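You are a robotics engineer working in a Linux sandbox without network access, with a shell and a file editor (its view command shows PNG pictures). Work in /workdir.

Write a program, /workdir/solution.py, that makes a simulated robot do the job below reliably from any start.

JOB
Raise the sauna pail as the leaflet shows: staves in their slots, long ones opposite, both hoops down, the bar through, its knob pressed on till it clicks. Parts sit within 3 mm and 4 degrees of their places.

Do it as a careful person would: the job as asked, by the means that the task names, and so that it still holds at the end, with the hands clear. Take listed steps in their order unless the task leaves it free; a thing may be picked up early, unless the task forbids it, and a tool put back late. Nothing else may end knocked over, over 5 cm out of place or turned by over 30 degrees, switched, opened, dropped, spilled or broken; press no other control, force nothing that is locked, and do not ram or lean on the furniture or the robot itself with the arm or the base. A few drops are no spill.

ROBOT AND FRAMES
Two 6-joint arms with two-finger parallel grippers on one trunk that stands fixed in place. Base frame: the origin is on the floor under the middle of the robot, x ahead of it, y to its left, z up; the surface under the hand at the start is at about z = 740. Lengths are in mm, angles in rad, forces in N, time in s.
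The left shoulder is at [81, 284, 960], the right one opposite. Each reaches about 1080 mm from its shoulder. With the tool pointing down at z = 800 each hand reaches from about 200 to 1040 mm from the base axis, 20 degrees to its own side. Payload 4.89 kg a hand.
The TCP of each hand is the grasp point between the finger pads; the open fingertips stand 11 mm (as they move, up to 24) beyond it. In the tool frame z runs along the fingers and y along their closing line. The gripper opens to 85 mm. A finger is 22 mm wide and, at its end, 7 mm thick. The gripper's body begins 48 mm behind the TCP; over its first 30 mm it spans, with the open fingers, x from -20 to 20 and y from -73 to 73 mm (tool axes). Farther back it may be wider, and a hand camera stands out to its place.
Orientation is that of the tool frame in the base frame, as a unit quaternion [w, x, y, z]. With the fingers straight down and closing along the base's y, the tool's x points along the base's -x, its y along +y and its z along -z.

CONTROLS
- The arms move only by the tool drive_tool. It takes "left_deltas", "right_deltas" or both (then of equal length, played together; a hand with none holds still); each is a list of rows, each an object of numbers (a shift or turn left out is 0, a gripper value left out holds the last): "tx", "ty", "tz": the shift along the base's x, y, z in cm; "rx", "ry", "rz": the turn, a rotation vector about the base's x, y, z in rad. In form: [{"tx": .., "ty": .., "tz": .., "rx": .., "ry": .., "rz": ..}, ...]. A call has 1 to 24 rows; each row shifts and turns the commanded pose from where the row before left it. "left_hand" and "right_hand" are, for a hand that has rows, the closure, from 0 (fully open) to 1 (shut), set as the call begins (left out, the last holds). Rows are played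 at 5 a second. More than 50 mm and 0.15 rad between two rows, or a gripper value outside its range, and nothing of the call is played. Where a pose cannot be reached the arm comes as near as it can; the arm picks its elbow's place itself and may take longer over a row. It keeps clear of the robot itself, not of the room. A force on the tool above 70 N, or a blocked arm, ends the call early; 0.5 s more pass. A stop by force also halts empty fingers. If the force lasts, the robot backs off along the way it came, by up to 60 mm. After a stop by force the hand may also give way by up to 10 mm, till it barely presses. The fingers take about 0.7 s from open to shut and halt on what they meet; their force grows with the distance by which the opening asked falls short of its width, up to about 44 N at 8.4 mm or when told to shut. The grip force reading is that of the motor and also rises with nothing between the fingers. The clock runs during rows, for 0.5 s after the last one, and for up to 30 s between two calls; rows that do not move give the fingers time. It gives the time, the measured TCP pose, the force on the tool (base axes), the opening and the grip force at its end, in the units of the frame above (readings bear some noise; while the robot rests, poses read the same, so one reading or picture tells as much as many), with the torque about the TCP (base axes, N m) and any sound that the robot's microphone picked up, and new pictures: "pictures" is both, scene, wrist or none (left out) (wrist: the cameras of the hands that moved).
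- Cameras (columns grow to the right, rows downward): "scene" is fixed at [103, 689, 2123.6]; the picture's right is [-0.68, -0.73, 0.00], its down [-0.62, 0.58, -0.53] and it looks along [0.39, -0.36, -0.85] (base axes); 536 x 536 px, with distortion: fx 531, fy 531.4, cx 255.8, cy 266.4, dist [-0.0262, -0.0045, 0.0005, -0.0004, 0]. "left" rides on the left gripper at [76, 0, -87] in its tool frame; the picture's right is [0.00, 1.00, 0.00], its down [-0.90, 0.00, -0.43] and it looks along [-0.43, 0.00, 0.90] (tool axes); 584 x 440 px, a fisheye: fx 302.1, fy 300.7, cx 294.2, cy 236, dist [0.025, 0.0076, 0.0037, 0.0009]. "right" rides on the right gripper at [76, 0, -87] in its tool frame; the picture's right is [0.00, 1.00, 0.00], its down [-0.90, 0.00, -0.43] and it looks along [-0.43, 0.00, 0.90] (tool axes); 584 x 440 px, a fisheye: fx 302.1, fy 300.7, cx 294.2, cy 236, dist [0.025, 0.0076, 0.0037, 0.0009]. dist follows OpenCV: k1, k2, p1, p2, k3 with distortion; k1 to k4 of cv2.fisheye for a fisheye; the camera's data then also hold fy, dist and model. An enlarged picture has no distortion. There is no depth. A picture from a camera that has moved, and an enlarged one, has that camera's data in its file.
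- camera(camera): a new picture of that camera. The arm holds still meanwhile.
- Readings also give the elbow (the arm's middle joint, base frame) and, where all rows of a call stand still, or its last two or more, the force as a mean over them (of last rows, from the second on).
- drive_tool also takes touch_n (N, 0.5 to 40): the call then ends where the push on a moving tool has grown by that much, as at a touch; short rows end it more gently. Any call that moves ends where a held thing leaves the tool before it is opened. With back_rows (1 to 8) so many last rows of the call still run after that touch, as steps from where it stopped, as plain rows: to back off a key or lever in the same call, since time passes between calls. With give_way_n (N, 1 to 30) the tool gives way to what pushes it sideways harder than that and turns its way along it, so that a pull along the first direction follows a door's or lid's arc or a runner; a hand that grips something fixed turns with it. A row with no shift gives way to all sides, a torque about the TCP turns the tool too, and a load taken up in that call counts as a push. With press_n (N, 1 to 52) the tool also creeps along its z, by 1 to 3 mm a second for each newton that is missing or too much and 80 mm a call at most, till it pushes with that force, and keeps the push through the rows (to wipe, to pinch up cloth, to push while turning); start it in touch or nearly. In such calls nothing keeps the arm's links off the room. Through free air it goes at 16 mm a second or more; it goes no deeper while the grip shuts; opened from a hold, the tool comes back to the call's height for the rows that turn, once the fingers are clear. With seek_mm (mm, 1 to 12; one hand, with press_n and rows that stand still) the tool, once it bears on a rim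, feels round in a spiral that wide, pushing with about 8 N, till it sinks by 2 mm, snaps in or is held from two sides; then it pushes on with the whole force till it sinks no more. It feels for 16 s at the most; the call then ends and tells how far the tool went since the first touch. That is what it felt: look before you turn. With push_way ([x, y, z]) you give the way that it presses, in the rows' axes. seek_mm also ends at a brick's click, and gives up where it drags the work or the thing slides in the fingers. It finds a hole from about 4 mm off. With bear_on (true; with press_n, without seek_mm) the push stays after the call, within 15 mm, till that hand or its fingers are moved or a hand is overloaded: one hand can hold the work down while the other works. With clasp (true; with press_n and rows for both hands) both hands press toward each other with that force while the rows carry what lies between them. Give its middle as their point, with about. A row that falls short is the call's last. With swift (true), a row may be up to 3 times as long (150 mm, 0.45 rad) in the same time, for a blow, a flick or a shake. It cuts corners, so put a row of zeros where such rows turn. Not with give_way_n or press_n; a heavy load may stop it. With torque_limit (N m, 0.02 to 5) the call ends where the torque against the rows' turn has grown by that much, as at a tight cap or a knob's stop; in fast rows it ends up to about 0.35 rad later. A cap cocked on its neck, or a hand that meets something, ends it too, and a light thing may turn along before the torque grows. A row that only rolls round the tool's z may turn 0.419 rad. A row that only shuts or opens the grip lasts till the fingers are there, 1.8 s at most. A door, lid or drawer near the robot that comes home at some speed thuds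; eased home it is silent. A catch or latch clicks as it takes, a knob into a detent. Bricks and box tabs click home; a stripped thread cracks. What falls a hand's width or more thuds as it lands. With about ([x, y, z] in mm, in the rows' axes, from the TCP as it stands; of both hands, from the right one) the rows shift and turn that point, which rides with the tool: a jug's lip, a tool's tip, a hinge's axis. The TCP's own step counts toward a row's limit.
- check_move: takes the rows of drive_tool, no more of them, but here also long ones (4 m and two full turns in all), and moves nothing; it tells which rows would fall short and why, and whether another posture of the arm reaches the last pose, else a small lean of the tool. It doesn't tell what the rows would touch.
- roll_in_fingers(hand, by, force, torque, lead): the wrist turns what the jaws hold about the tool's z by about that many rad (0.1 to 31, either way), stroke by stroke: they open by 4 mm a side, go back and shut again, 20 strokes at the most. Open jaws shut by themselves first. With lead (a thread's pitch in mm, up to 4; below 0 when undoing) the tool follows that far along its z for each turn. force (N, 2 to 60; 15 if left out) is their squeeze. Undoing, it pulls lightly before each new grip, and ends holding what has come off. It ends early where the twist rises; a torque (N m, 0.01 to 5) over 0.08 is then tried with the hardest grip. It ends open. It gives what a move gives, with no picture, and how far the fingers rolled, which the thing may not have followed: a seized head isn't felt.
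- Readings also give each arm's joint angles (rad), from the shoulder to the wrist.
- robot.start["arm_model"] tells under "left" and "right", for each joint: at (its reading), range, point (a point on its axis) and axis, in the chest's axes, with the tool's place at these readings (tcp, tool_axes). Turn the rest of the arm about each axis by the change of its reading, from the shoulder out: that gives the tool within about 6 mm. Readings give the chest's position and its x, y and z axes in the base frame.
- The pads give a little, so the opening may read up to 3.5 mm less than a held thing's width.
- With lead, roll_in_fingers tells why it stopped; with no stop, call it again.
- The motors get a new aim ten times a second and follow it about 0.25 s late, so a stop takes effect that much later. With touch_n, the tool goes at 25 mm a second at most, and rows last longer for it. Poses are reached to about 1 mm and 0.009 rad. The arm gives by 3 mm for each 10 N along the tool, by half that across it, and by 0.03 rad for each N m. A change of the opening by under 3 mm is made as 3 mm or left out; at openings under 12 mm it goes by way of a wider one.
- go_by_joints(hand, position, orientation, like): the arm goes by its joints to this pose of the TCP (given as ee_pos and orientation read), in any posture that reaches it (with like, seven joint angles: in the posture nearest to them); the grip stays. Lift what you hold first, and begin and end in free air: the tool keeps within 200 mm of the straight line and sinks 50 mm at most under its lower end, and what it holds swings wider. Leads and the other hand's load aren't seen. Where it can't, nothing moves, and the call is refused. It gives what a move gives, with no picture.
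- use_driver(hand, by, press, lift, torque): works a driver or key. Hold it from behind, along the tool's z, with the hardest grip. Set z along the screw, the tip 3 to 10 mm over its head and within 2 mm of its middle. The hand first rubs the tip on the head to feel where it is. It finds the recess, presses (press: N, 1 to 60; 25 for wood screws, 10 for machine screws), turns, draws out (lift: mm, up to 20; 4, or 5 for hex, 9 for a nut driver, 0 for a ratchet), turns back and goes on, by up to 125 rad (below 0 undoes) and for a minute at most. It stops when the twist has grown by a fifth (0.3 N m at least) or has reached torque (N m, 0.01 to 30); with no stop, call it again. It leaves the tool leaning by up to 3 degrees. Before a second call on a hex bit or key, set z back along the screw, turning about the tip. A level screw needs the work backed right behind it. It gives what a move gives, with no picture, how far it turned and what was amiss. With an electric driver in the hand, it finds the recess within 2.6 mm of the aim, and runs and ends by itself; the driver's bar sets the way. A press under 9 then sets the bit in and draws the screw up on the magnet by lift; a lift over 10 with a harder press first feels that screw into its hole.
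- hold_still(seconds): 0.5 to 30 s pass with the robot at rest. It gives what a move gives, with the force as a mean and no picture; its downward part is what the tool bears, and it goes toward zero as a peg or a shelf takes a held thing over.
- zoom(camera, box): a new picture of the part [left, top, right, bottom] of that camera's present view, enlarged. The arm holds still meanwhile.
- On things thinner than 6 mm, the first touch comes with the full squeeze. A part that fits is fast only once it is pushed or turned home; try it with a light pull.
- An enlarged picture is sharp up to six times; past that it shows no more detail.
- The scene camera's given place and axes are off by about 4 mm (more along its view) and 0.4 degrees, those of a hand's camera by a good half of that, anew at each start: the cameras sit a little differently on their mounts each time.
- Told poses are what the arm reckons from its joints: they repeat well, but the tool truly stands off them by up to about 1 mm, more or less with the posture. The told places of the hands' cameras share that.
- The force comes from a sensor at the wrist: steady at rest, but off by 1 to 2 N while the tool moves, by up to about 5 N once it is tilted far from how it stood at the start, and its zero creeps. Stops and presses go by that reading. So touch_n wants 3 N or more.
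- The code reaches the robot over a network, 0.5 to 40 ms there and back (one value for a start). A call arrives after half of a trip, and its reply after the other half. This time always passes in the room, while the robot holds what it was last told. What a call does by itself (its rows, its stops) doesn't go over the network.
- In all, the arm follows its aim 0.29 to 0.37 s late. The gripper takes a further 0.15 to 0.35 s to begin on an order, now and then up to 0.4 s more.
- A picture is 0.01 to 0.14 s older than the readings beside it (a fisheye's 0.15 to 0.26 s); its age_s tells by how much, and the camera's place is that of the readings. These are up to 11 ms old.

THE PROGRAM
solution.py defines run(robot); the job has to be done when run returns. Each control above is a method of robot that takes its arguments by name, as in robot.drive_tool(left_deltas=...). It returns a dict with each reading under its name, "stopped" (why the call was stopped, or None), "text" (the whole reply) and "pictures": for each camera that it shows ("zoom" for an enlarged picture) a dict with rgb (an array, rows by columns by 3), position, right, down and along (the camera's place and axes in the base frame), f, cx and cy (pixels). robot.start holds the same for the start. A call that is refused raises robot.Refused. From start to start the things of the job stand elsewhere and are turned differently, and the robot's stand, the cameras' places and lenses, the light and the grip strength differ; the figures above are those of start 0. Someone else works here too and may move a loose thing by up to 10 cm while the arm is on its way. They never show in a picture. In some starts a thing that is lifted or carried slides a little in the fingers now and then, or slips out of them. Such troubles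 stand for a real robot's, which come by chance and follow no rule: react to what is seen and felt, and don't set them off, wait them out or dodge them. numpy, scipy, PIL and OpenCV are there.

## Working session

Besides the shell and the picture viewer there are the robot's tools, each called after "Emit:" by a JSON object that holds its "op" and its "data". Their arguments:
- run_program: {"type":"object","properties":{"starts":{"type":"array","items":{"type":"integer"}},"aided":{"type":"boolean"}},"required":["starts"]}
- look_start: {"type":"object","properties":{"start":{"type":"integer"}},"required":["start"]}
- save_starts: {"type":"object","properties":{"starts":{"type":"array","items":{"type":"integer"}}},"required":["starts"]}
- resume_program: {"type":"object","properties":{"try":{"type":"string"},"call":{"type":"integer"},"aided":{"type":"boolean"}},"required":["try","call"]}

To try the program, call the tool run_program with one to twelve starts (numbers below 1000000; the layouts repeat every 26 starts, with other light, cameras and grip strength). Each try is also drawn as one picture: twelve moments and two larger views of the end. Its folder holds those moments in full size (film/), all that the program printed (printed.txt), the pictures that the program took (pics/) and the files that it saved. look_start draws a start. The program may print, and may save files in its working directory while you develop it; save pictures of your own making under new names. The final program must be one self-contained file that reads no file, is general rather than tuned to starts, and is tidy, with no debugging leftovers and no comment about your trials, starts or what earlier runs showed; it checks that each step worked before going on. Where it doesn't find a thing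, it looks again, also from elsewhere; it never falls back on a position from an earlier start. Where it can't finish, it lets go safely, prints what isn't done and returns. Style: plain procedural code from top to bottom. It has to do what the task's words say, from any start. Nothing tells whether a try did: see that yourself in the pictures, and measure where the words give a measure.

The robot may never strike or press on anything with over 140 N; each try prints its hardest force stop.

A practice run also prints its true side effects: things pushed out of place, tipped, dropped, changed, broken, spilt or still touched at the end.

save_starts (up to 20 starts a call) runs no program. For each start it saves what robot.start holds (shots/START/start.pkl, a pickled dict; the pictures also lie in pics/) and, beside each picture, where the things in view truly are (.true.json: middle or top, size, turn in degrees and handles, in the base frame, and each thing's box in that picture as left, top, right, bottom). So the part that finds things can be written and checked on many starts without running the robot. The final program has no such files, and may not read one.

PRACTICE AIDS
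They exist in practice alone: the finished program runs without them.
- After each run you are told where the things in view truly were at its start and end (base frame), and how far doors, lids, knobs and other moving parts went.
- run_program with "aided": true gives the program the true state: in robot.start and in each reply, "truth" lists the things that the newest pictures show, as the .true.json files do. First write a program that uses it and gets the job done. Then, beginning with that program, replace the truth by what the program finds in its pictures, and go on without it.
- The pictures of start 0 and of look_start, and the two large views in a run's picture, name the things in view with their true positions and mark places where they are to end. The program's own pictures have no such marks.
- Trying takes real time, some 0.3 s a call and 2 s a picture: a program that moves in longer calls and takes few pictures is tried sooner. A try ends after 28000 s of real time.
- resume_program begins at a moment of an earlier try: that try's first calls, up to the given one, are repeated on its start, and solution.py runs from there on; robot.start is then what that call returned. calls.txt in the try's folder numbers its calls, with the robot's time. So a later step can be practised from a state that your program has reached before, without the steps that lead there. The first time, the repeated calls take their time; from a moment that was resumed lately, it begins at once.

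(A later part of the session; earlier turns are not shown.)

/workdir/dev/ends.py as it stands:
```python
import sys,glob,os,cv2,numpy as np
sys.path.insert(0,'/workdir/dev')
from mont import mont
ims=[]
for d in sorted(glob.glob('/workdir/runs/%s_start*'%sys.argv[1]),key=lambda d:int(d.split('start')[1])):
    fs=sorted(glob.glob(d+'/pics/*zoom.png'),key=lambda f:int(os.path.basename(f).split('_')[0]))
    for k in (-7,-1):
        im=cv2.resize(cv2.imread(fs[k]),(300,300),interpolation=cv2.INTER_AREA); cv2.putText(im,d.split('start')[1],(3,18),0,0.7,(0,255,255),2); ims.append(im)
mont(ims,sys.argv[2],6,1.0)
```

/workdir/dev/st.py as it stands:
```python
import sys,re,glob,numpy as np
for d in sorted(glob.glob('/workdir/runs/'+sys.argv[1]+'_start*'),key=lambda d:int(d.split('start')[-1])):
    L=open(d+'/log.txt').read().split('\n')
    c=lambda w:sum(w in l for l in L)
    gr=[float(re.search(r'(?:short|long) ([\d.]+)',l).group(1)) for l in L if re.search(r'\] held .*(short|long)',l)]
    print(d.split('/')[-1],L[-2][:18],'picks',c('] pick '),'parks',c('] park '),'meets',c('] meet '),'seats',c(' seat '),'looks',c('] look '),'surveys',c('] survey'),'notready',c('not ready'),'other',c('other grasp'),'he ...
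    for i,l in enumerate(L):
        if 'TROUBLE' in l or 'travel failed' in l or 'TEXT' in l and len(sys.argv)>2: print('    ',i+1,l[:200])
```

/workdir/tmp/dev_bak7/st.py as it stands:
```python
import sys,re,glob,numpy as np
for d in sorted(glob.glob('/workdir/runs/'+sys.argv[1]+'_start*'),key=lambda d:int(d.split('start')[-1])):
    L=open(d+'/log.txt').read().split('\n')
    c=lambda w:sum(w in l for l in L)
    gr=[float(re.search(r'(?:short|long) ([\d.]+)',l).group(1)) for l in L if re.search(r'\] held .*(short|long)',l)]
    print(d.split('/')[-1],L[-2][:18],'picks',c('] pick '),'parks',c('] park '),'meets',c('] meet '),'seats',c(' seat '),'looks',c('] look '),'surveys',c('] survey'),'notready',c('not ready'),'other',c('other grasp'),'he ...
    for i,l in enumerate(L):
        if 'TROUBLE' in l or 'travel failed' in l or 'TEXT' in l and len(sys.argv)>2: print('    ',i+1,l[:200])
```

Emit:
{"op": "run_program", "data": {"starts": [92,98,99,100,101,102,103,104,105,106,107,108]}}

```text
start 92: the program ran to its end; ended at 1531 s after 993 calls; force stops 0; side effects: none; picture: runs/029_start92/film.png
truly, at the start (base frame, mm): long stave middle [840.0, -52.0, 755.0], turned -141.0 degrees; short stave middle [661.0, -396.0, 747.0], turned 6.0 degrees; short stave middle [642.0, -508.0, 747.0], turned -170.0 degrees; short stave middle [859.0, 14.0, 747.0], turned 38.0 degrees; short stave middle [952.0, -433.0, 747.0], turned -119.0 degrees; short stave middle [928.0, -3.0, 747.0], turned -97.0 degrees; short stave middle [878.0, -199.0, 747.0], turned -156.0 degrees; short stave middle [889.0, -388.0, 747.0], turned 175.0 degrees; long stave middle [901.0, 444.0, 747.0], turned 110.0 degrees; short stave middle [908.0, 358.0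, 747.0], turned -144.0 degrees; short stave middle [648.0, 209.0, 766.0], turned 165.0 degrees; short stave middle [862.0, 75.0, 747.0], turned -140.0 degrees; short stave middle [638.0, 447.0, 758.0], turned -48.0 degrees; short stave middle [915.0, 280.0, 747.0], turned 159.0 degrees; short stave middle [738.0, 439.0, 801.0], turned 38.0 degrees; short stave middle [616.0, 462.0, 747.0], turned 131.0 degrees
truly, at the end (base frame, mm): long stave middle [711.0, 83.0, 845.0], turned 90.0 degrees; short stave middle [788.0, -33.0, 810.0], turned -22.0 degrees; short stave middle [794.0, -1.0, 810.0], turned 0.0 degrees; short stave middle [770.0, 59.0, 810.0], turned 45.0 degrees; short stave middle [651.0, 59.0, 810.0], turned 135.0 degrees; short stave middle [626.0, 0.0, 810.0], turned 180.0 degrees; short stave middle [788.0, 32.0, 810.0], turned 23.0 degrees; short stave middle [678.0, 77.0, 810.0], turned 113.0 degrees; long stave middle [710.0, -84.0, 846.0], turned -90.0 degrees; short stave middle [651.0, -60.0, 810.0], turned -135.0 degrees; short stave middle [743.0, 77.0, 810.0], turned 67.0 degrees; short stave middle [769.0, -60.0, 810.0], turned -45.0 degrees; short stave middle [742.0, -78.0, 810.0], turned -68.0 degrees; short stave middle [678.0, -78.0, 810.0], turned -113.0 degrees; short stave middle [633.0, -32.0, 810.0], turned -158.0 degrees; short stave middle [633.0, 32.0, 810.0], turned 158.0 degrees
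The pail is raised.

start 98: the program ran to its end; ended at 1514 s after 965 calls; force stops 0; side effects: none; picture: runs/029_start98/film.png
truly, at the start (base frame, mm): long stave middle [800.0, -629.0, 747.0], turned 156.0 degrees; short stave middle [873.0, -365.0, 747.0], turned -154.0 degrees; short stave middle [955.0, -491.0, 747.0], turned -63.0 degrees; short stave middle [912.0, -440.0, 749.0], turned -93.0 degrees; short stave middle [616.0, -518.0, 747.0], turned 129.0 degrees; short stave middle [655.0, -540.0, 747.0], turned 121.0 degrees; short stave middle [556.0, -650.0, 747.0], turned 82.0 degrees; short stave middle [869.0, -58.0, 747.0], turned -152.0 degrees; long stave middle [997.0, 261.0, 747.0], turned 7.0 degrees; short stave middle [919.0, 117.0, 747.0], turned -145.0 degrees; short stave middle [846.0, -124.0, 756.0], turned -173.0 degrees; short stave middle [624.0, 37.0, 747.0], turned 124.0 degrees; short stave middle [877.0, 308.0, 747.0], turned -110.0 degrees; short stave middle [817.0, -8.0, 756.0], turned 113.0 degrees; short stave middle [945.0, 217.0, 747.0], turned -178.0 degrees; short stave middle [993.0, 151.0, 747.0], turned 113.0 degrees
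truly, at the end (base frame, mm): long stave middle [711.0, -66.0, 846.0], turned 89.0 degrees; short stave middle [794.0, -150.0, 810.0], turned -1.0 degrees; short stave middle [633.0, -116.0, 810.0], turned 157.0 degrees; short stave middle [652.0, -89.0, 810.0], turned 134.0 degrees; short stave middle [626.0, -148.0, 810.0], turned 179.0 degrees; short stave middle [632.0, -180.0, 810.0], turned -158.0 degrees; short stave middle [770.0, -91.0, 810.0], turned 44.0 degrees; short stave middle [743.0, -72.0, 810.0], turned 67.0 degrees; long stave middle [709.0, -233.0, 846.0], turned -91.0 degrees; short stave middle [787.0, -182.0, 810.0], turned -23.0 degrees; short stave middle [650.0, -208.0, 810.0], turned -136.0 degrees; short stave middle [741.0, -227.0, 810.0], turned -68.0 degrees; short stave middle [788.0, -118.0, 810.0], turned 22.0 degrees; short stave middle [769.0, -210.0, 810.0], turned -46.0 degrees; short stave middle [677.0, -226.0, 810.0], turned -114.0 degrees; short stave middle [679.0, -72.0, 810.0], turned 112.0 degrees
The pail is raised.

start 99: the program ran to its end; ended at 1573 s after 1010 calls; force stops 0; side effects: none; picture: runs/029_start99/film.png
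truly, at the start (base frame, mm): long stave middle [539.0, -428.0, 747.0], turned 40.0 degrees; short stave middle [716.0, -214.0, 751.0], turned 58.0 degrees; short stave middle [888.0, -514.0, 747.0], turned 116.0 degrees; short stave middle [866.0, -44.0, 747.0], turned -145.0 degrees; short stave middle [657.0, -447.0, 747.0], turned -179.0 degrees; short stave middle [552.0, -490.0, 747.0], turned 47.0 degrees; short stave middle [713.0, -445.0, 747.0], turned 1.0 degrees; short stave middle [869.0, -269.0, 747.0], turned 165.0 degrees; long stave middle [889.0, 394.0, 747.0], turned -95.0 degrees; short stave middle [658.0, 171.0, 747.0], turned -59.0 degrees; short stave middle [862.0, 71.0, 747.0], turned -169.0 degrees; short stave middle [793.0, 128.0, 769.0], turned -176.0 degrees; short stave middle [887.0, 208.0, 747.0], turned -43.0 degrees; short stave middle [903.0, 318.0, 747.0], turned 58.0 degrees; short stave middle [964.0, 199.0, 747.0], turned 10.0 degrees; short stave middle [588.0, 71.0, 747.0], turned -109.0 degrees
truly, at the end (base frame, mm): long stave middle [711.0, -134.0, 846.0], turned -90.0 degrees; short stave middle [788.0, -83.0, 810.0], turned -23.0 degrees; short stave middle [679.0, 27.0, 810.0], turned 112.0 degrees; short stave middle [743.0, 27.0, 810.0], turned 67.0 degrees; short stave middle [633.0, -82.0, 810.0], turned -157.0 degrees; short stave middle [795.0, -51.0, 810.0], turned -1.0 degrees; short stave middle [627.0, -50.0, 810.0], turned 180.0 degrees; short stave middle [651.0, -110.0, 810.0], turned -134.0 degrees; long stave middle [711.0, 34.0, 845.0], turned 90.0 degrees; short stave middle [770.0, -110.0, 810.0], turned -46.0 degrees; short stave middle [788.0, -19.0, 810.0], turned 23.0 degrees; short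 stave middle [743.0, -128.0, 810.0], turned -68.0 degrees; short stave middle [633.0, -18.0, 810.0], turned 157.0 degrees; short stave middle [651.0, 9.0, 810.0], turned 135.0 degrees; short stave middle [678.0, -128.0, 810.0], turned -113.0 degrees; short stave middle [770.0, 9.0, 810.0], turned 45.0 degrees
The pail is raised.

start 100: the program ran to its end; ended at 1504 s after 950 calls; force stops 0; side effects: none; picture: runs/029_start100/film.png
truly, at the start (base frame, mm): long stave middle [604.0, -521.0, 758.0], turned 93.0 degrees; short stave middle [625.0, -549.0, 748.0], turned -87.0 degrees; short stave middle [956.0, -412.0, 747.0], turned -17.0 degrees; short stave middle [852.0, -216.0, 747.0], turned -132.0 degrees; short stave middle [764.0, -615.0, 747.0], turned 142.0 degrees; short stave middle [484.0, -486.0, 747.0], turned 64.0 degrees; short stave middle [812.0, -18.0, 758.0], turned -55.0 degrees; short stave middle [480.0, -198.0, 747.0], turned 69.0 degrees; long stave middle [854.0, 293.0, 747.0], turned 36.0 degrees; short stave middle [670.0, 336.0, 747.0], turned 177.0 degrees; short stave middle [715.0, 69.0, 770.0], turned 97.0 degrees; short stave middle [877.0, -97.0, 747.0], turned -21.0 degrees; short stave middle [732.0, 395.0, 747.0], turned -140.0 degrees; short stave middle [820.0, 19.0, 747.0], turned 125.0 degrees; short stave middle [872.0, 145.0, 747.0], turned -24.0 degrees; short stave middle [712.0, -236.0, 747.0], turned -91.0 degrees
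truly, at the end (base frame, mm): long stave middle [710.0, -184.0, 845.0], turned -90.0 degrees; short stave middle [650.0, -159.0, 810.0], turned -134.0 degrees; short stave middle [633.0, -132.0, 810.0], turned -158.0 degrees; short stave middle [769.0, -41.0, 810.0], turned 45.0 degrees; short stave middle [651.0, -41.0, 810.0], turned 135.0 degrees; short stave middle [794.0, -100.0, 810.0], turned -1.0 degrees; short stave middle [678.0, -178.0, 810.0], turned -112.0 degrees; short stave middle [788.0, -132.0, 810.0], turned -23.0 degrees; long stave middle [710.0, -16.0, 845.0], turned 90.0 degrees; short stave middle [633.0, -68.0, 810.0], turned 157.0 degrees; short stave middle [769.0, -160.0, 810.0], turned -45.0 degrees; short stave middle [742.0, -23.0, 810.0], turned 68.0 degrees; short stave middle [678.0, -23.0, 810.0], turned 113.0 degrees; short stave middle [742.0, -178.0, 810.0], turned -68.0 degrees; short stave middle [626.0, -100.0, 810.0], turned 180.0 degrees; short stave middle [787.0, -68.0, 810.0], turned 22.0 degrees
The pail is raised.

start 101: the program ran to its end; ended at 1634 s after 1031 calls; force stops 0; side effects: none; picture: runs/029_start101/film.png
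truly, at the start (base frame, mm): long stave middle [934.0, -349.0, 753.0], turned 114.0 degrees; short stave middle [980.0, -481.0, 748.0], turned -42.0 degrees; short stave middle [621.0, -492.0, 747.0], turned -103.0 degrees; short stave middle [612.0, -219.0, 747.0], turned 95.0 degrees; short stave middle [789.0, -603.0, 747.0], turned -56.0 degrees; short stave middle [908.0, -465.0, 762.0], turned 0.0 degrees; short stave middle [642.0, -636.0, 747.0], turned -151.0 degrees; short stave middle [761.0, -237.0, 751.0], turned 82.0 degrees; long stave middle [945.0, 380.0, 751.0], turned -69.0 degrees; short stave middle [894.0, -98.0, 747.0], turned -180.0 degrees; short stave middle [1080.0, 258.0, 758.0], turned 79.0 degrees; short stave middle [827.0, 408.0, 747.0], turned 17.0 degrees; short stave middle [1048.0, 294.0, 747.0], turned 71.0 degrees; short stave middle [625.0, 352.0, 747.0], turned 21.0 degrees; short stave middle [850.0, 13.0, 747.0], turned -112.0 degrees; short stave middle [938.0, 153.0, 747.0], turned -23.0 degrees
truly, at the end (base frame, mm): long stave middle [761.0, -183.0, 845.0], turned -89.0 degrees; short stave middle [729.0, -178.0, 810.0], turned -111.0 degrees; short stave middle [683.0, -68.0, 810.0], turned 158.0 degrees; short stave middle [793.0, -22.0, 810.0], turned 68.0 degrees; short stave middle [845.0, -99.0, 810.0], turned 0.0 degrees; short stave middle [728.0, -23.0, 810.0], turned 113.0 degrees; short stave middle [838.0, -67.0, 810.0], turned 22.0 degrees; short stave middle [702.0, -160.0, 810.0], turned -135.0 degrees; long stave middle [760.0, -17.0, 846.0], turned 91.0 degrees; short stave middle [820.0, -40.0, 810.0], turned 46.0 degrees; short stave middle [684.0, -133.0, 810.0], turned -157.0 degrees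; short stave middle [821.0, -158.0, 810.0], turned -45.0 degrees; short stave middle [677.0, -101.0, 810.0], turned 180.0 degrees; short stave middle [838.0, -131.0, 810.0], turned -22.0 degrees; short stave middle [793.0, -177.0, 810.0], turned -67.0 degrees; short stave middle [701.0, -41.0, 810.0], turned 135.0 degrees
The pail is raised.

start 102: the program ran to its end; ended at 1527 s after 984 calls; force stops 0; side effects: none; picture: runs/029_start102/film.png
truly, at the start (base frame, mm): long stave middle [791.0, -214.0, 757.0], turned 0.0 degrees; short stave middle [664.0, -463.0, 747.0], turned 86.0 degrees; short stave middle [924.0, -119.0, 747.0], turned -23.0 degrees; short stave middle [803.0, -578.0, 747.0], turned -64.0 degrees; short stave middle [588.0, -566.0, 747.0], turned -96.0 degrees; short stave middle [993.0, -496.0, 747.0], turned -29.0 degrees; short stave middle [697.0, -573.0, 747.0], turned 26.0 degrees; short stave middle [553.0, -260.0, 747.0], turned -47.0 degrees; long stave middle [976.0, 353.0, 747.0], turned 96.0 degrees; short stave middle [685.0, 86.0, 747.0], turned -160.0 degrees; short stave middle [912.0, -57.0, 747.0], turned -22.0 degrees; short stave middle [894.0, -5.0, 747.0], turned 70.0 degrees; short stave middle [717.0, 115.0, 747.0], turned 17.0 degrees; short stave middle [968.0, 231.0, 747.0], turned 54.0 degrees; short stave middle [596.0, 134.0, 747.0], turned -19.0 degrees; short stave middle [931.0, 94.0, 747.0], turned 14.0 degrees
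truly, at the end (base frame, mm): long stave middle [760.0, -185.0, 846.0], turned -90.0 degrees; short stave middle [727.0, -177.0, 810.0], turned -112.0 degrees; short stave middle [838.0, -68.0, 810.0], turned 22.0 degrees; short stave middle [728.0, -22.0, 810.0], turned 112.0 degrees; short stave middle [844.0, -100.0, 810.0], turned -1.0 degrees; short stave middle [700.0, -159.0, 810.0], turned -135.0 degrees; short stave middle [701.0, -40.0, 810.0], turned 135.0 degrees; short stave middle [792.0, -178.0, 810.0], turned -68.0 degrees; long stave middle [761.0, -16.0, 845.0], turned 90.0 degrees; short stave middle [676.0, -100.0, 810.0], turned 179.0 degrees; short stave middle [820.0, -41.0, 810.0], turned 44.0 degrees; short stave middle [793.0, -23.0, 810.0], turned 68.0 degrees; short stave middle [682.0, -132.0, 810.0], turned -158.0 degrees; short stave middle [683.0, -67.0, 810.0], turned 157.0 degrees; short stave middle [819.0, -160.0, 810.0], turned -45.0 degrees; short stave middle [838.0, -132.0, 810.0], turned -22.0 degrees
The pail is raised.

start 103: the program ran to its end; ended at 1673 s after 1047 calls; force stops 0; side effects: none; picture: runs/029_start103/film.png
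truly, at the start (base frame, mm): long stave middle [695.0, -646.0, 747.0], turned 119.0 degrees; short stave middle [903.0, -397.0, 801.0], turned 40.0 degrees; short stave middle [910.0, -80.0, 759.0], turned -93.0 degrees; short stave middle [905.0, -636.0, 747.0], turned -113.0 degrees; short stave middle [855.0, -270.0, 747.0], turned -104.0 degrees; short stave middle [693.0, -567.0, 747.0], turned -95.0 degrees; short stave middle [1027.0, -501.0, 747.0], turned 63.0 degrees; short stave middle [850.0, -241.0, 758.0], turned 76.0 degrees; long stave middle [702.0, 293.0, 747.0], turned -131.0 degrees; short stave middle [758.0, 339.0, 753.0], turned 29.0 degrees; short stave middle [954.0, 191.0, 747.0], turned 36.0 degrees; short stave middle [909.0, -25.0, 747.0], turned 8.0 degrees; short stave middle [961.0, 125.0, 747.0], turned 72.0 degrees; short stave middle [935.0, 321.0, 747.0], turned 62.0 degrees; short stave middle [682.0, 414.0, 747.0], turned 24.0 degrees; short stave middle [904.0, -183.0, 747.0], turned 12.0 degrees
truly, at the end (base frame, mm): long stave middle [760.0, -66.0, 845.0], turned 90.0 degrees; short stave middle [682.0, -118.0, 810.0], turned 158.0 degrees; short stave middle [792.0, -73.0, 810.0], turned 67.0 degrees; short stave middle [682.0, -182.0, 810.0], turned -158.0 degrees; short stave middle [701.0, -91.0, 810.0], turned 135.0 degrees; short stave middle [728.0, -73.0, 810.0], turned 112.0 degrees; short stave middle [700.0, -209.0, 810.0], turned -135.0 degrees; short stave middle [837.0, -119.0, 810.0], turned 22.0 degrees; long stave middle [760.0, -234.0, 845.0], turned -90.0 degrees; short stave middle [791.0, -228.0, 810.0], turned -68.0 degrees; short stave middle [844.0, -151.0, 810.0], turned 0.0 degrees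; short stave middle [676.0, -150.0, 810.0], turned 180.0 degrees; short stave middle [727.0, -228.0, 810.0], turned -112.0 degrees; short stave middle [837.0, -183.0, 810.0], turned -22.0 degrees; short stave middle [819.0, -210.0, 810.0], turned -45.0 degrees; short stave middle [819.0, -91.0, 810.0], turned 45.0 degrees
The pail is raised.

start 104: the program ran to its end; ended at 1511 s after 953 calls; force stops 0; side effects: none; picture: runs/029_start104/film.png
truly, at the start (base frame, mm): long stave middle [666.0, -106.0, 767.0], turned 95.0 degrees; short stave middle [739.0, -305.0, 747.0], turned 9.0 degrees; short stave middle [793.0, -315.0, 769.0], turned -155.0 degrees; short stave middle [921.0, 165.0, 747.0], turned 151.0 degrees; short stave middle [661.0, -398.0, 747.0], turned -125.0 degrees; short stave middle [831.0, 104.0, 771.0], turned -12.0 degrees; short stave middle [636.0, -27.0, 747.0], turned -96.0 degrees; short stave middle [929.0, -325.0, 747.0], turned 110.0 degrees; long stave middle [897.0, 234.0, 747.0], turned 19.0 degrees; short stave middle [944.0, 627.0, 747.0], turned -36.0 degrees; short stave middle [995.0, 343.0, 747.0], turned 173.0 degrees; short stave middle [954.0, 480.0, 747.0], turned -56.0 degrees; short stave middle [703.0, 475.0, 747.0], turned 15.0 degrees; short stave middle [903.0, 615.0, 747.0], turned -134.0 degrees; short stave middle [666.0, 539.0, 747.0], turned -108.0 degrees; short stave middle [895.0, 33.0, 747.0], turned -43.0 degrees
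truly, at the end (base frame, mm): long stave middle [760.0, 182.0, 846.0], turned 90.0 degrees; short stave middle [683.0, 132.0, 810.0], turned 157.0 degrees; short stave middle [701.0, 159.0, 810.0], turned 135.0 degrees; short stave middle [819.0, 40.0, 810.0], turned -45.0 degrees; short stave middle [792.0, 22.0, 810.0], turned -67.0 degrees; short stave middle [728.0, 177.0, 810.0], turned 112.0 degrees; short stave middle [820.0, 159.0, 810.0], turned 45.0 degrees; short stave middle [838.0, 132.0, 810.0], turned 22.0 degrees; long stave middle [760.0, 16.0, 845.0], turned -90.0 degrees; short stave middle [683.0, 67.0, 810.0], turned -158.0 degrees; short stave middle [728.0, 22.0, 810.0], turned -113.0 degrees; short stave middle [676.0, 100.0, 810.0], turned 180.0 degrees; short stave middle [844.0, 100.0, 810.0], turned -1.0 degrees; short stave middle [701.0, 40.0, 810.0], turned -135.0 degrees; short stave middle [838.0, 68.0, 810.0], turned -23.0 degrees; short stave middle [793.0, 177.0, 810.0], turned 68.0 degrees
The pail is raised.

start 105: the program ran to its end; ended at 1774 s after 1077 calls; force stops 0; side effects: none; picture: runs/029_start105/film.png
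truly, at the start (base frame, mm): long stave middle [760.0, -291.0, 764.0], turned 90.0 degrees; short stave middle [823.0, -396.0, 769.0], turned -9.0 degrees; short stave middle [786.0, -640.0, 747.0], turned -117.0 degrees; short stave middle [868.0, -186.0, 747.0], turned 26.0 degrees; short stave middle [729.0, -266.0, 764.0], turned -73.0 degrees; short stave middle [528.0, -271.0, 747.0], turned 96.0 degrees; short stave middle [901.0, -503.0, 747.0], turned 13.0 degrees; short stave middle [873.0, -341.0, 747.0], turned 10.0 degrees; long stave middle [811.0, 415.0, 747.0], turned -36.0 degrees; short stave middle [911.0, 150.0, 747.0], turned -47.0 degrees; short stave middle [722.0, -18.0, 752.0], turned 91.0 degrees; short stave middle [878.0, -5.0, 747.0], turned 168.0 degrees; short stave middle [1022.0, 188.0, 747.0], turned -21.0 degrees; short stave middle [557.0, 359.0, 747.0], turned -139.0 degrees; short stave middle [671.0, 25.0, 747.0], turned 0.0 degrees; short stave middle [732.0, 332.0, 747.0], turned 134.0 degrees
truly, at the end (base frame, mm): long stave middle [710.0, -67.0, 846.0], turned 90.0 degrees; short stave middle [794.0, -150.0, 810.0], turned 0.0 degrees; short stave middle [632.0, -118.0, 810.0], turned 157.0 degrees; short stave middle [742.0, -73.0, 810.0], turned 68.0 degrees; short stave middle [678.0, -73.0, 810.0], turned 112.0 degrees; short stave middle [788.0, -118.0, 810.0], turned 23.0 degrees; short stave middle [633.0, -182.0, 810.0], turned -157.0 degrees; short stave middle [678.0, -228.0, 811.0], turned -112.0 degrees; long stave middle [710.0, -234.0, 845.0], turned -90.0 degrees; short stave middle [788.0, -182.0, 810.0], turned -23.0 degrees; short stave middle [651.0, -209.0, 810.0], turned -135.0 degrees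; short stave middle [769.0, -91.0, 810.0], turned 45.0 degrees; short stave middle [626.0, -150.0, 810.0], turned -179.0 degrees; short stave middle [651.0, -91.0, 810.0], turned 134.0 degrees; short stave middle [742.0, -228.0, 810.0], turned -68.0 degrees; short stave middle [769.0, -210.0, 810.0], turned -45.0 degrees
The pail is raised.

start 106: the program ran to its end; ended at 1472 s after 963 calls; force stops 0; side effects: none; picture: runs/029_start106/film.png
truly, at the start (base frame, mm): long stave middle [610.0, -458.0, 751.0], turned 161.0 degrees; short stave middle [664.0, -464.0, 747.0], turned -77.0 degrees; short stave middle [816.0, -430.0, 769.0], turned 92.0 degrees; short stave middle [524.0, -426.0, 748.0], turned 155.0 degrees; short stave middle [882.0, -491.0, 747.0], turned -72.0 degrees; short stave middle [912.0, -329.0, 747.0], turned -84.0 degrees; short stave middle [547.0, -531.0, 747.0], turned -104.0 degrees; short stave middle [894.0, -140.0, 747.0], turned 163.0 degrees; long stave middle [900.0, 247.0, 747.0], turned 34.0 degrees; short stave middle [759.0, 466.0, 747.0], turned -10.0 degrees; short stave middle [903.0, 47.0, 747.0], turned -81.0 degrees; short stave middle [812.0, 92.0, 747.0], turned -89.0 degrees; short stave middle [649.0, 416.0, 747.0], turned 83.0 degrees; short stave middle [755.0, 273.0, 808.0], turned 180.0 degrees; short stave middle [960.0, 386.0, 747.0], turned -67.0 degrees; short stave middle [830.0, 18.0, 758.0], turned -154.0 degrees
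truly, at the end (base frame, mm): long stave middle [710.0, -134.0, 846.0], turned -90.0 degrees; short stave middle [678.0, 27.0, 811.0], turned 112.0 degrees; short stave middle [633.0, -82.0, 810.0], turned -158.0 degrees; short stave middle [770.0, 9.0, 810.0], turned 45.0 degrees; short stave middle [651.0, 9.0, 810.0], turned 135.0 degrees; short stave middle [633.0, -18.0, 810.0], turned 157.0 degrees; short stave middle [794.0, -50.0, 810.0], turned 0.0 degrees; short stave middle [743.0, 27.0, 811.0], turned 68.0 degrees; long stave middle [711.0, 33.0, 846.0], turned 90.0 degrees; short stave middle [788.0, -82.0, 810.0], turned -23.0 degrees; short stave middle [742.0, -128.0, 810.0], turned -68.0 degrees; short stave middle [770.0, -110.0, 810.0], turned -45.0 degrees; short stave middle [651.0, -109.0, 810.0], turned -134.0 degrees; short stave middle [626.0, -50.0, 810.0], turned 179.0 degrees; short stave middle [678.0, -128.0, 810.0], turned -112.0 degrees; short stave middle [788.0, -18.0, 811.0], turned 21.0 degrees
The pail is raised.

start 107: the program ran to its end; ended at 1621 s after 1031 calls; force stops 0; side effects: none; picture: runs/029_start107/film.png
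truly, at the start (base frame, mm): long stave middle [604.0, -371.0, 747.0], turned 105.0 degrees; short stave middle [880.0, -161.0, 747.0], turned -166.0 degrees; short stave middle [570.0, -336.0, 747.0], turned 131.0 degrees; short stave middle [653.0, -134.0, 762.0], turned -136.0 degrees; short stave middle [829.0, -30.0, 756.0], turned 142.0 degrees; short stave middle [849.0, 39.0, 747.0], turned 11.0 degrees; short stave middle [912.0, -376.0, 747.0], turned 106.0 degrees; short stave middle [710.0, -350.0, 747.0], turned -169.0 degrees; long stave middle [616.0, 184.0, 747.0], turned 54.0 degrees; short stave middle [935.0, 496.0, 747.0], turned -125.0 degrees; short stave middle [864.0, 115.0, 747.0], turned 47.0 degrees; short stave middle [719.0, 553.0, 747.0], turned 135.0 degrees; short stave middle [969.0, 292.0, 747.0], turned -97.0 degrees; short stave middle [604.0, 425.0, 747.0], turned 70.0 degrees; short stave middle [956.0, 390.0, 747.0], turned -108.0 degrees; short stave middle [890.0, 348.0, 755.0], turned 111.0 degrees
truly, at the end (base frame, mm): long stave middle [711.0, 134.0, 845.0], turned 90.0 degrees; short stave middle [678.0, 127.0, 810.0], turned 112.0 degrees; short stave middle [633.0, 18.0, 810.0], turned -157.0 degrees; short stave middle [743.0, 127.0, 810.0], turned 68.0 degrees; short stave middle [678.0, -28.0, 810.0], turned -113.0 degrees; short stave middle [770.0, 109.0, 810.0], turned 45.0 degrees; short stave middle [794.0, 49.0, 810.0], turned 0.0 degrees; short stave middle [651.0, -9.0, 810.0], turned -135.0 degrees; long stave middle [710.0, -35.0, 846.0], turned -90.0 degrees; short stave middle [770.0, -10.0, 810.0], turned -46.0 degrees; short stave middle [742.0, -28.0, 810.0], turned -68.0 degrees; short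 stave middle [633.0, 82.0, 810.0], turned 157.0 degrees; short stave middle [651.0, 109.0, 810.0], turned 135.0 degrees; short stave middle [626.0, 50.0, 810.0], turned 180.0 degrees; short stave middle [788.0, 17.0, 810.0], turned -22.0 degrees; short stave middle [788.0, 82.0, 810.0], turned 23.0 degrees
The pail is raised.

start 108: the program ran to its end; ended at 1504 s after 1014 calls; force stops 0; side effects: none; picture: runs/029_start108/film.png
truly, at the start (base frame, mm): long stave middle [865.0, -209.0, 747.0], turned -139.0 degrees; short stave middle [643.0, -386.0, 747.0], turned 177.0 degrees; short stave middle [843.0, -452.0, 747.0], turned -111.0 degrees; short stave middle [813.0, -85.0, 761.0], turned -101.0 degrees; short stave middle [902.0, -404.0, 747.0], turned -156.0 degrees; short stave middle [928.0, -217.0, 747.0], turned -137.0 degrees; short stave middle [671.0, -257.0, 757.0], turned -32.0 degrees; short stave middle [776.0, -85.0, 747.0], turned -87.0 degrees; long stave middle [623.0, 204.0, 755.0], turned -125.0 degrees; short stave middle [853.0, 126.0, 747.0], turned 5.0 degrees; short stave middle [785.0, -58.0, 761.0], turned 98.0 degrees; short stave middle [933.0, 349.0, 747.0], turned -29.0 degrees; short stave middle [580.0, 204.0, 748.0], turned -116.0 degrees; short stave middle [816.0, 306.0, 769.0], turned 68.0 degrees; short stave middle [815.0, 231.0, 769.0], turned 0.0 degrees; short stave middle [478.0, 109.0, 747.0], turned 33.0 degrees
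truly, at the end (base frame, mm): long stave middle [710.0, -34.0, 846.0], turned -90.0 degrees; short stave middle [651.0, -9.0, 810.0], turned -135.0 degrees; short stave middle [788.0, 18.0, 810.0], turned -23.0 degrees; short stave middle [769.0, 109.0, 810.0], turned 45.0 degrees; short stave middle [678.0, 127.0, 810.0], turned 112.0 degrees; short stave middle [678.0, -28.0, 810.0], turned -113.0 degrees; short stave middle [742.0, -28.0, 810.0], turned -68.0 degrees; short stave middle [626.0, 50.0, 810.0], turned -180.0 degrees; long stave middle [710.0, 133.0, 846.0], turned 89.0 degrees; short stave middle [742.0, 127.0, 810.0], turned 68.0 degrees; short stave middle [770.0, -9.0, 810.0], turned -46.0 degrees; short stave middle [794.0, 50.0, 810.0], turned 0.0 degrees; short stave middle [632.0, 18.0, 810.0], turned -157.0 degrees; short stave middle [633.0, 82.0, 810.0], turned 158.0 degrees; short stave middle [651.0, 109.0, 810.0], turned 135.0 degrees; short stave middle [787.0, 82.0, 810.0], turned 23.0 degrees
The pail is raised.
```

```bash
cd /workdir && rm -rf tmp/dev_bak11 && mkdir tmp/dev_bak11 && cp dev/p*.py tmp/dev_bak11/ && python3 dev/final.py /workdir/solution.py && cp solution.py tmp/final_029.py && python3 dev/st.py 029 | cut -c1-220 | head -90; python3 dev/ends.py 029 tmp/a.png
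```

```text
2974 lines; 0 long
['at pail', 'bar', 'base', 'base in doubt', 'bases', 'bench', 'bumps', 'doubts', 'dragged', 'easel', 'failed', 'fitted', 'fixed', 'fresh', 'from above', 'heard', 'layer', 'mount', 'parked', 'placed', 'pressed at', 'presses', 'racks', 'searches', 'sheet', 'staves', 'stocks', 'surveys', 'taken at', 'things', 'troubles']
029_start92 [1530.5|2049| 142] picks 20 parks 0 meets 17 seats 16 looks 17 surveys 1 notready 0 other 0 heldgrade min/med 0.69 0.78
     63 [ 215.0| 526|  68] travel failed {'right': array([710.65, 101.92, 924.05])} {'right': array([0.44, 1.13, 0.36, 1.23, 1.33, 1.95])} 136
029_start98 [1514.0|2170| 151] picks 22 parks 1 meets 17 seats 21 looks 19 surveys 1 notready 0 other 0 heldgrade min/med 0.62 0.78
     50 [ 158.5| 464|  65] TROUBLE the part slipped out of the right hand
     292 [1147.6|1615| 126] TROUBLE a stave didn't go into its slot
029_start99 [1572.7|2179| 155] picks 21 parks 1 meets 18 seats 21 looks 18 surveys 1 notready 0 other 0 heldgrade min/med 0.7 0.815
     212 [ 909.2|1289| 115] TROUBLE the stave sits otherwise in the hand than it has to
     242 [ 983.4|1395| 117] TROUBLE a stave didn't go into its slot
029_start100 [1503.6|2096| 146] picks 23 parks 3 meets 16 seats 16 looks 19 surveys 1 notready 0 other 0 heldgrade min/med 0.7 0.805
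029_start101 [1633.6|2104| 154] picks 23 parks 2 meets 17 seats 17 looks 20 surveys 1 notready 0 other 0 heldgrade min/med 0.66 0.8
     207 [ 865.4|1206| 107] TROUBLE the part didn't stay in the fingers
029_start102 [1527.3|2098| 149] picks 23 parks 1 meets 17 seats 19 looks 18 surveys 1 notready 0 other 0 heldgrade min/med 0.68 0.78
     229 [ 896.0|1300| 113] TROUBLE the part didn't stay in the fingers
     319 [1246.1|1718| 134] TROUBLE the part didn't stay in the fingers
029_start103 [1672.8|2234| 176] picks 23 parks 3 meets 21 seats 16 looks 19 surveys 2 notready 0 other 0 heldgrade min/med 0.61 0.77
     239 [1037.3|1407| 116] TROUBLE the stave sits otherwise in the hand than it has to
029_start104 [1510.6|2051| 144] picks 22 parks 1 meets 17 seats 16 looks 21 surveys 1 notready 0 other 0 heldgrade min/med 0.75 0.82
     190 [ 757.8|1108| 101] TROUBLE the part didn't stay in the fingers
029_start105 [1774.3|2313| 199] picks 23 parks 3 meets 16 seats 16 looks 27 surveys 2 notready 0 other 0 heldgrade min/med 0.71 0.795
     233 [1044.6|1381| 113] TROUBLE the stave wasn't felt where it was seen
     251 [1134.5|1479| 119] TROUBLE the stave wasn't felt where it was seen
     254 [1156.4|1502| 123] TROUBLE the stave wasn't felt where it was seen
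     257 [1183.9|1529| 127] TROUBLE the stave wasn't felt where it was seen
     280 [1342.8|1747| 176] TROUBLE the stave wasn't felt where it was seen
029_start106 [1472.2|2039| 141] picks 21 parks 1 meets 17 seats 19 looks 17 surveys 1 notready 0 other 0 heldgrade min/med 0.69 0.77
029_start107 [1621.0|2194| 171] picks 26 parks 1 meets 20 seats 16 looks 27 surveys 1 notready 0 other 0 heldgrade min/med 0.68 0.81
     134 [ 549.7| 884|  89] TROUBLE the part slipped out of the right hand
     140 [ 581.1| 913|  94] TROUBLE the part didn't stay in the fingers
     241 [1018.5|1406| 125] TROUBLE the part didn't stay in the fingers
     280 [1183.7|1597| 141] TROUBLE the part slipped out of the left hand
     286 [1213.1|1632| 146] TROUBLE the part didn't stay in the fingers
029_start108 [1503.5|2089| 186] picks 22 parks 2 meets 16 seats 16 looks 18 surveys 2 notready 0 other 0 heldgrade min/med 0.61 0.81
```

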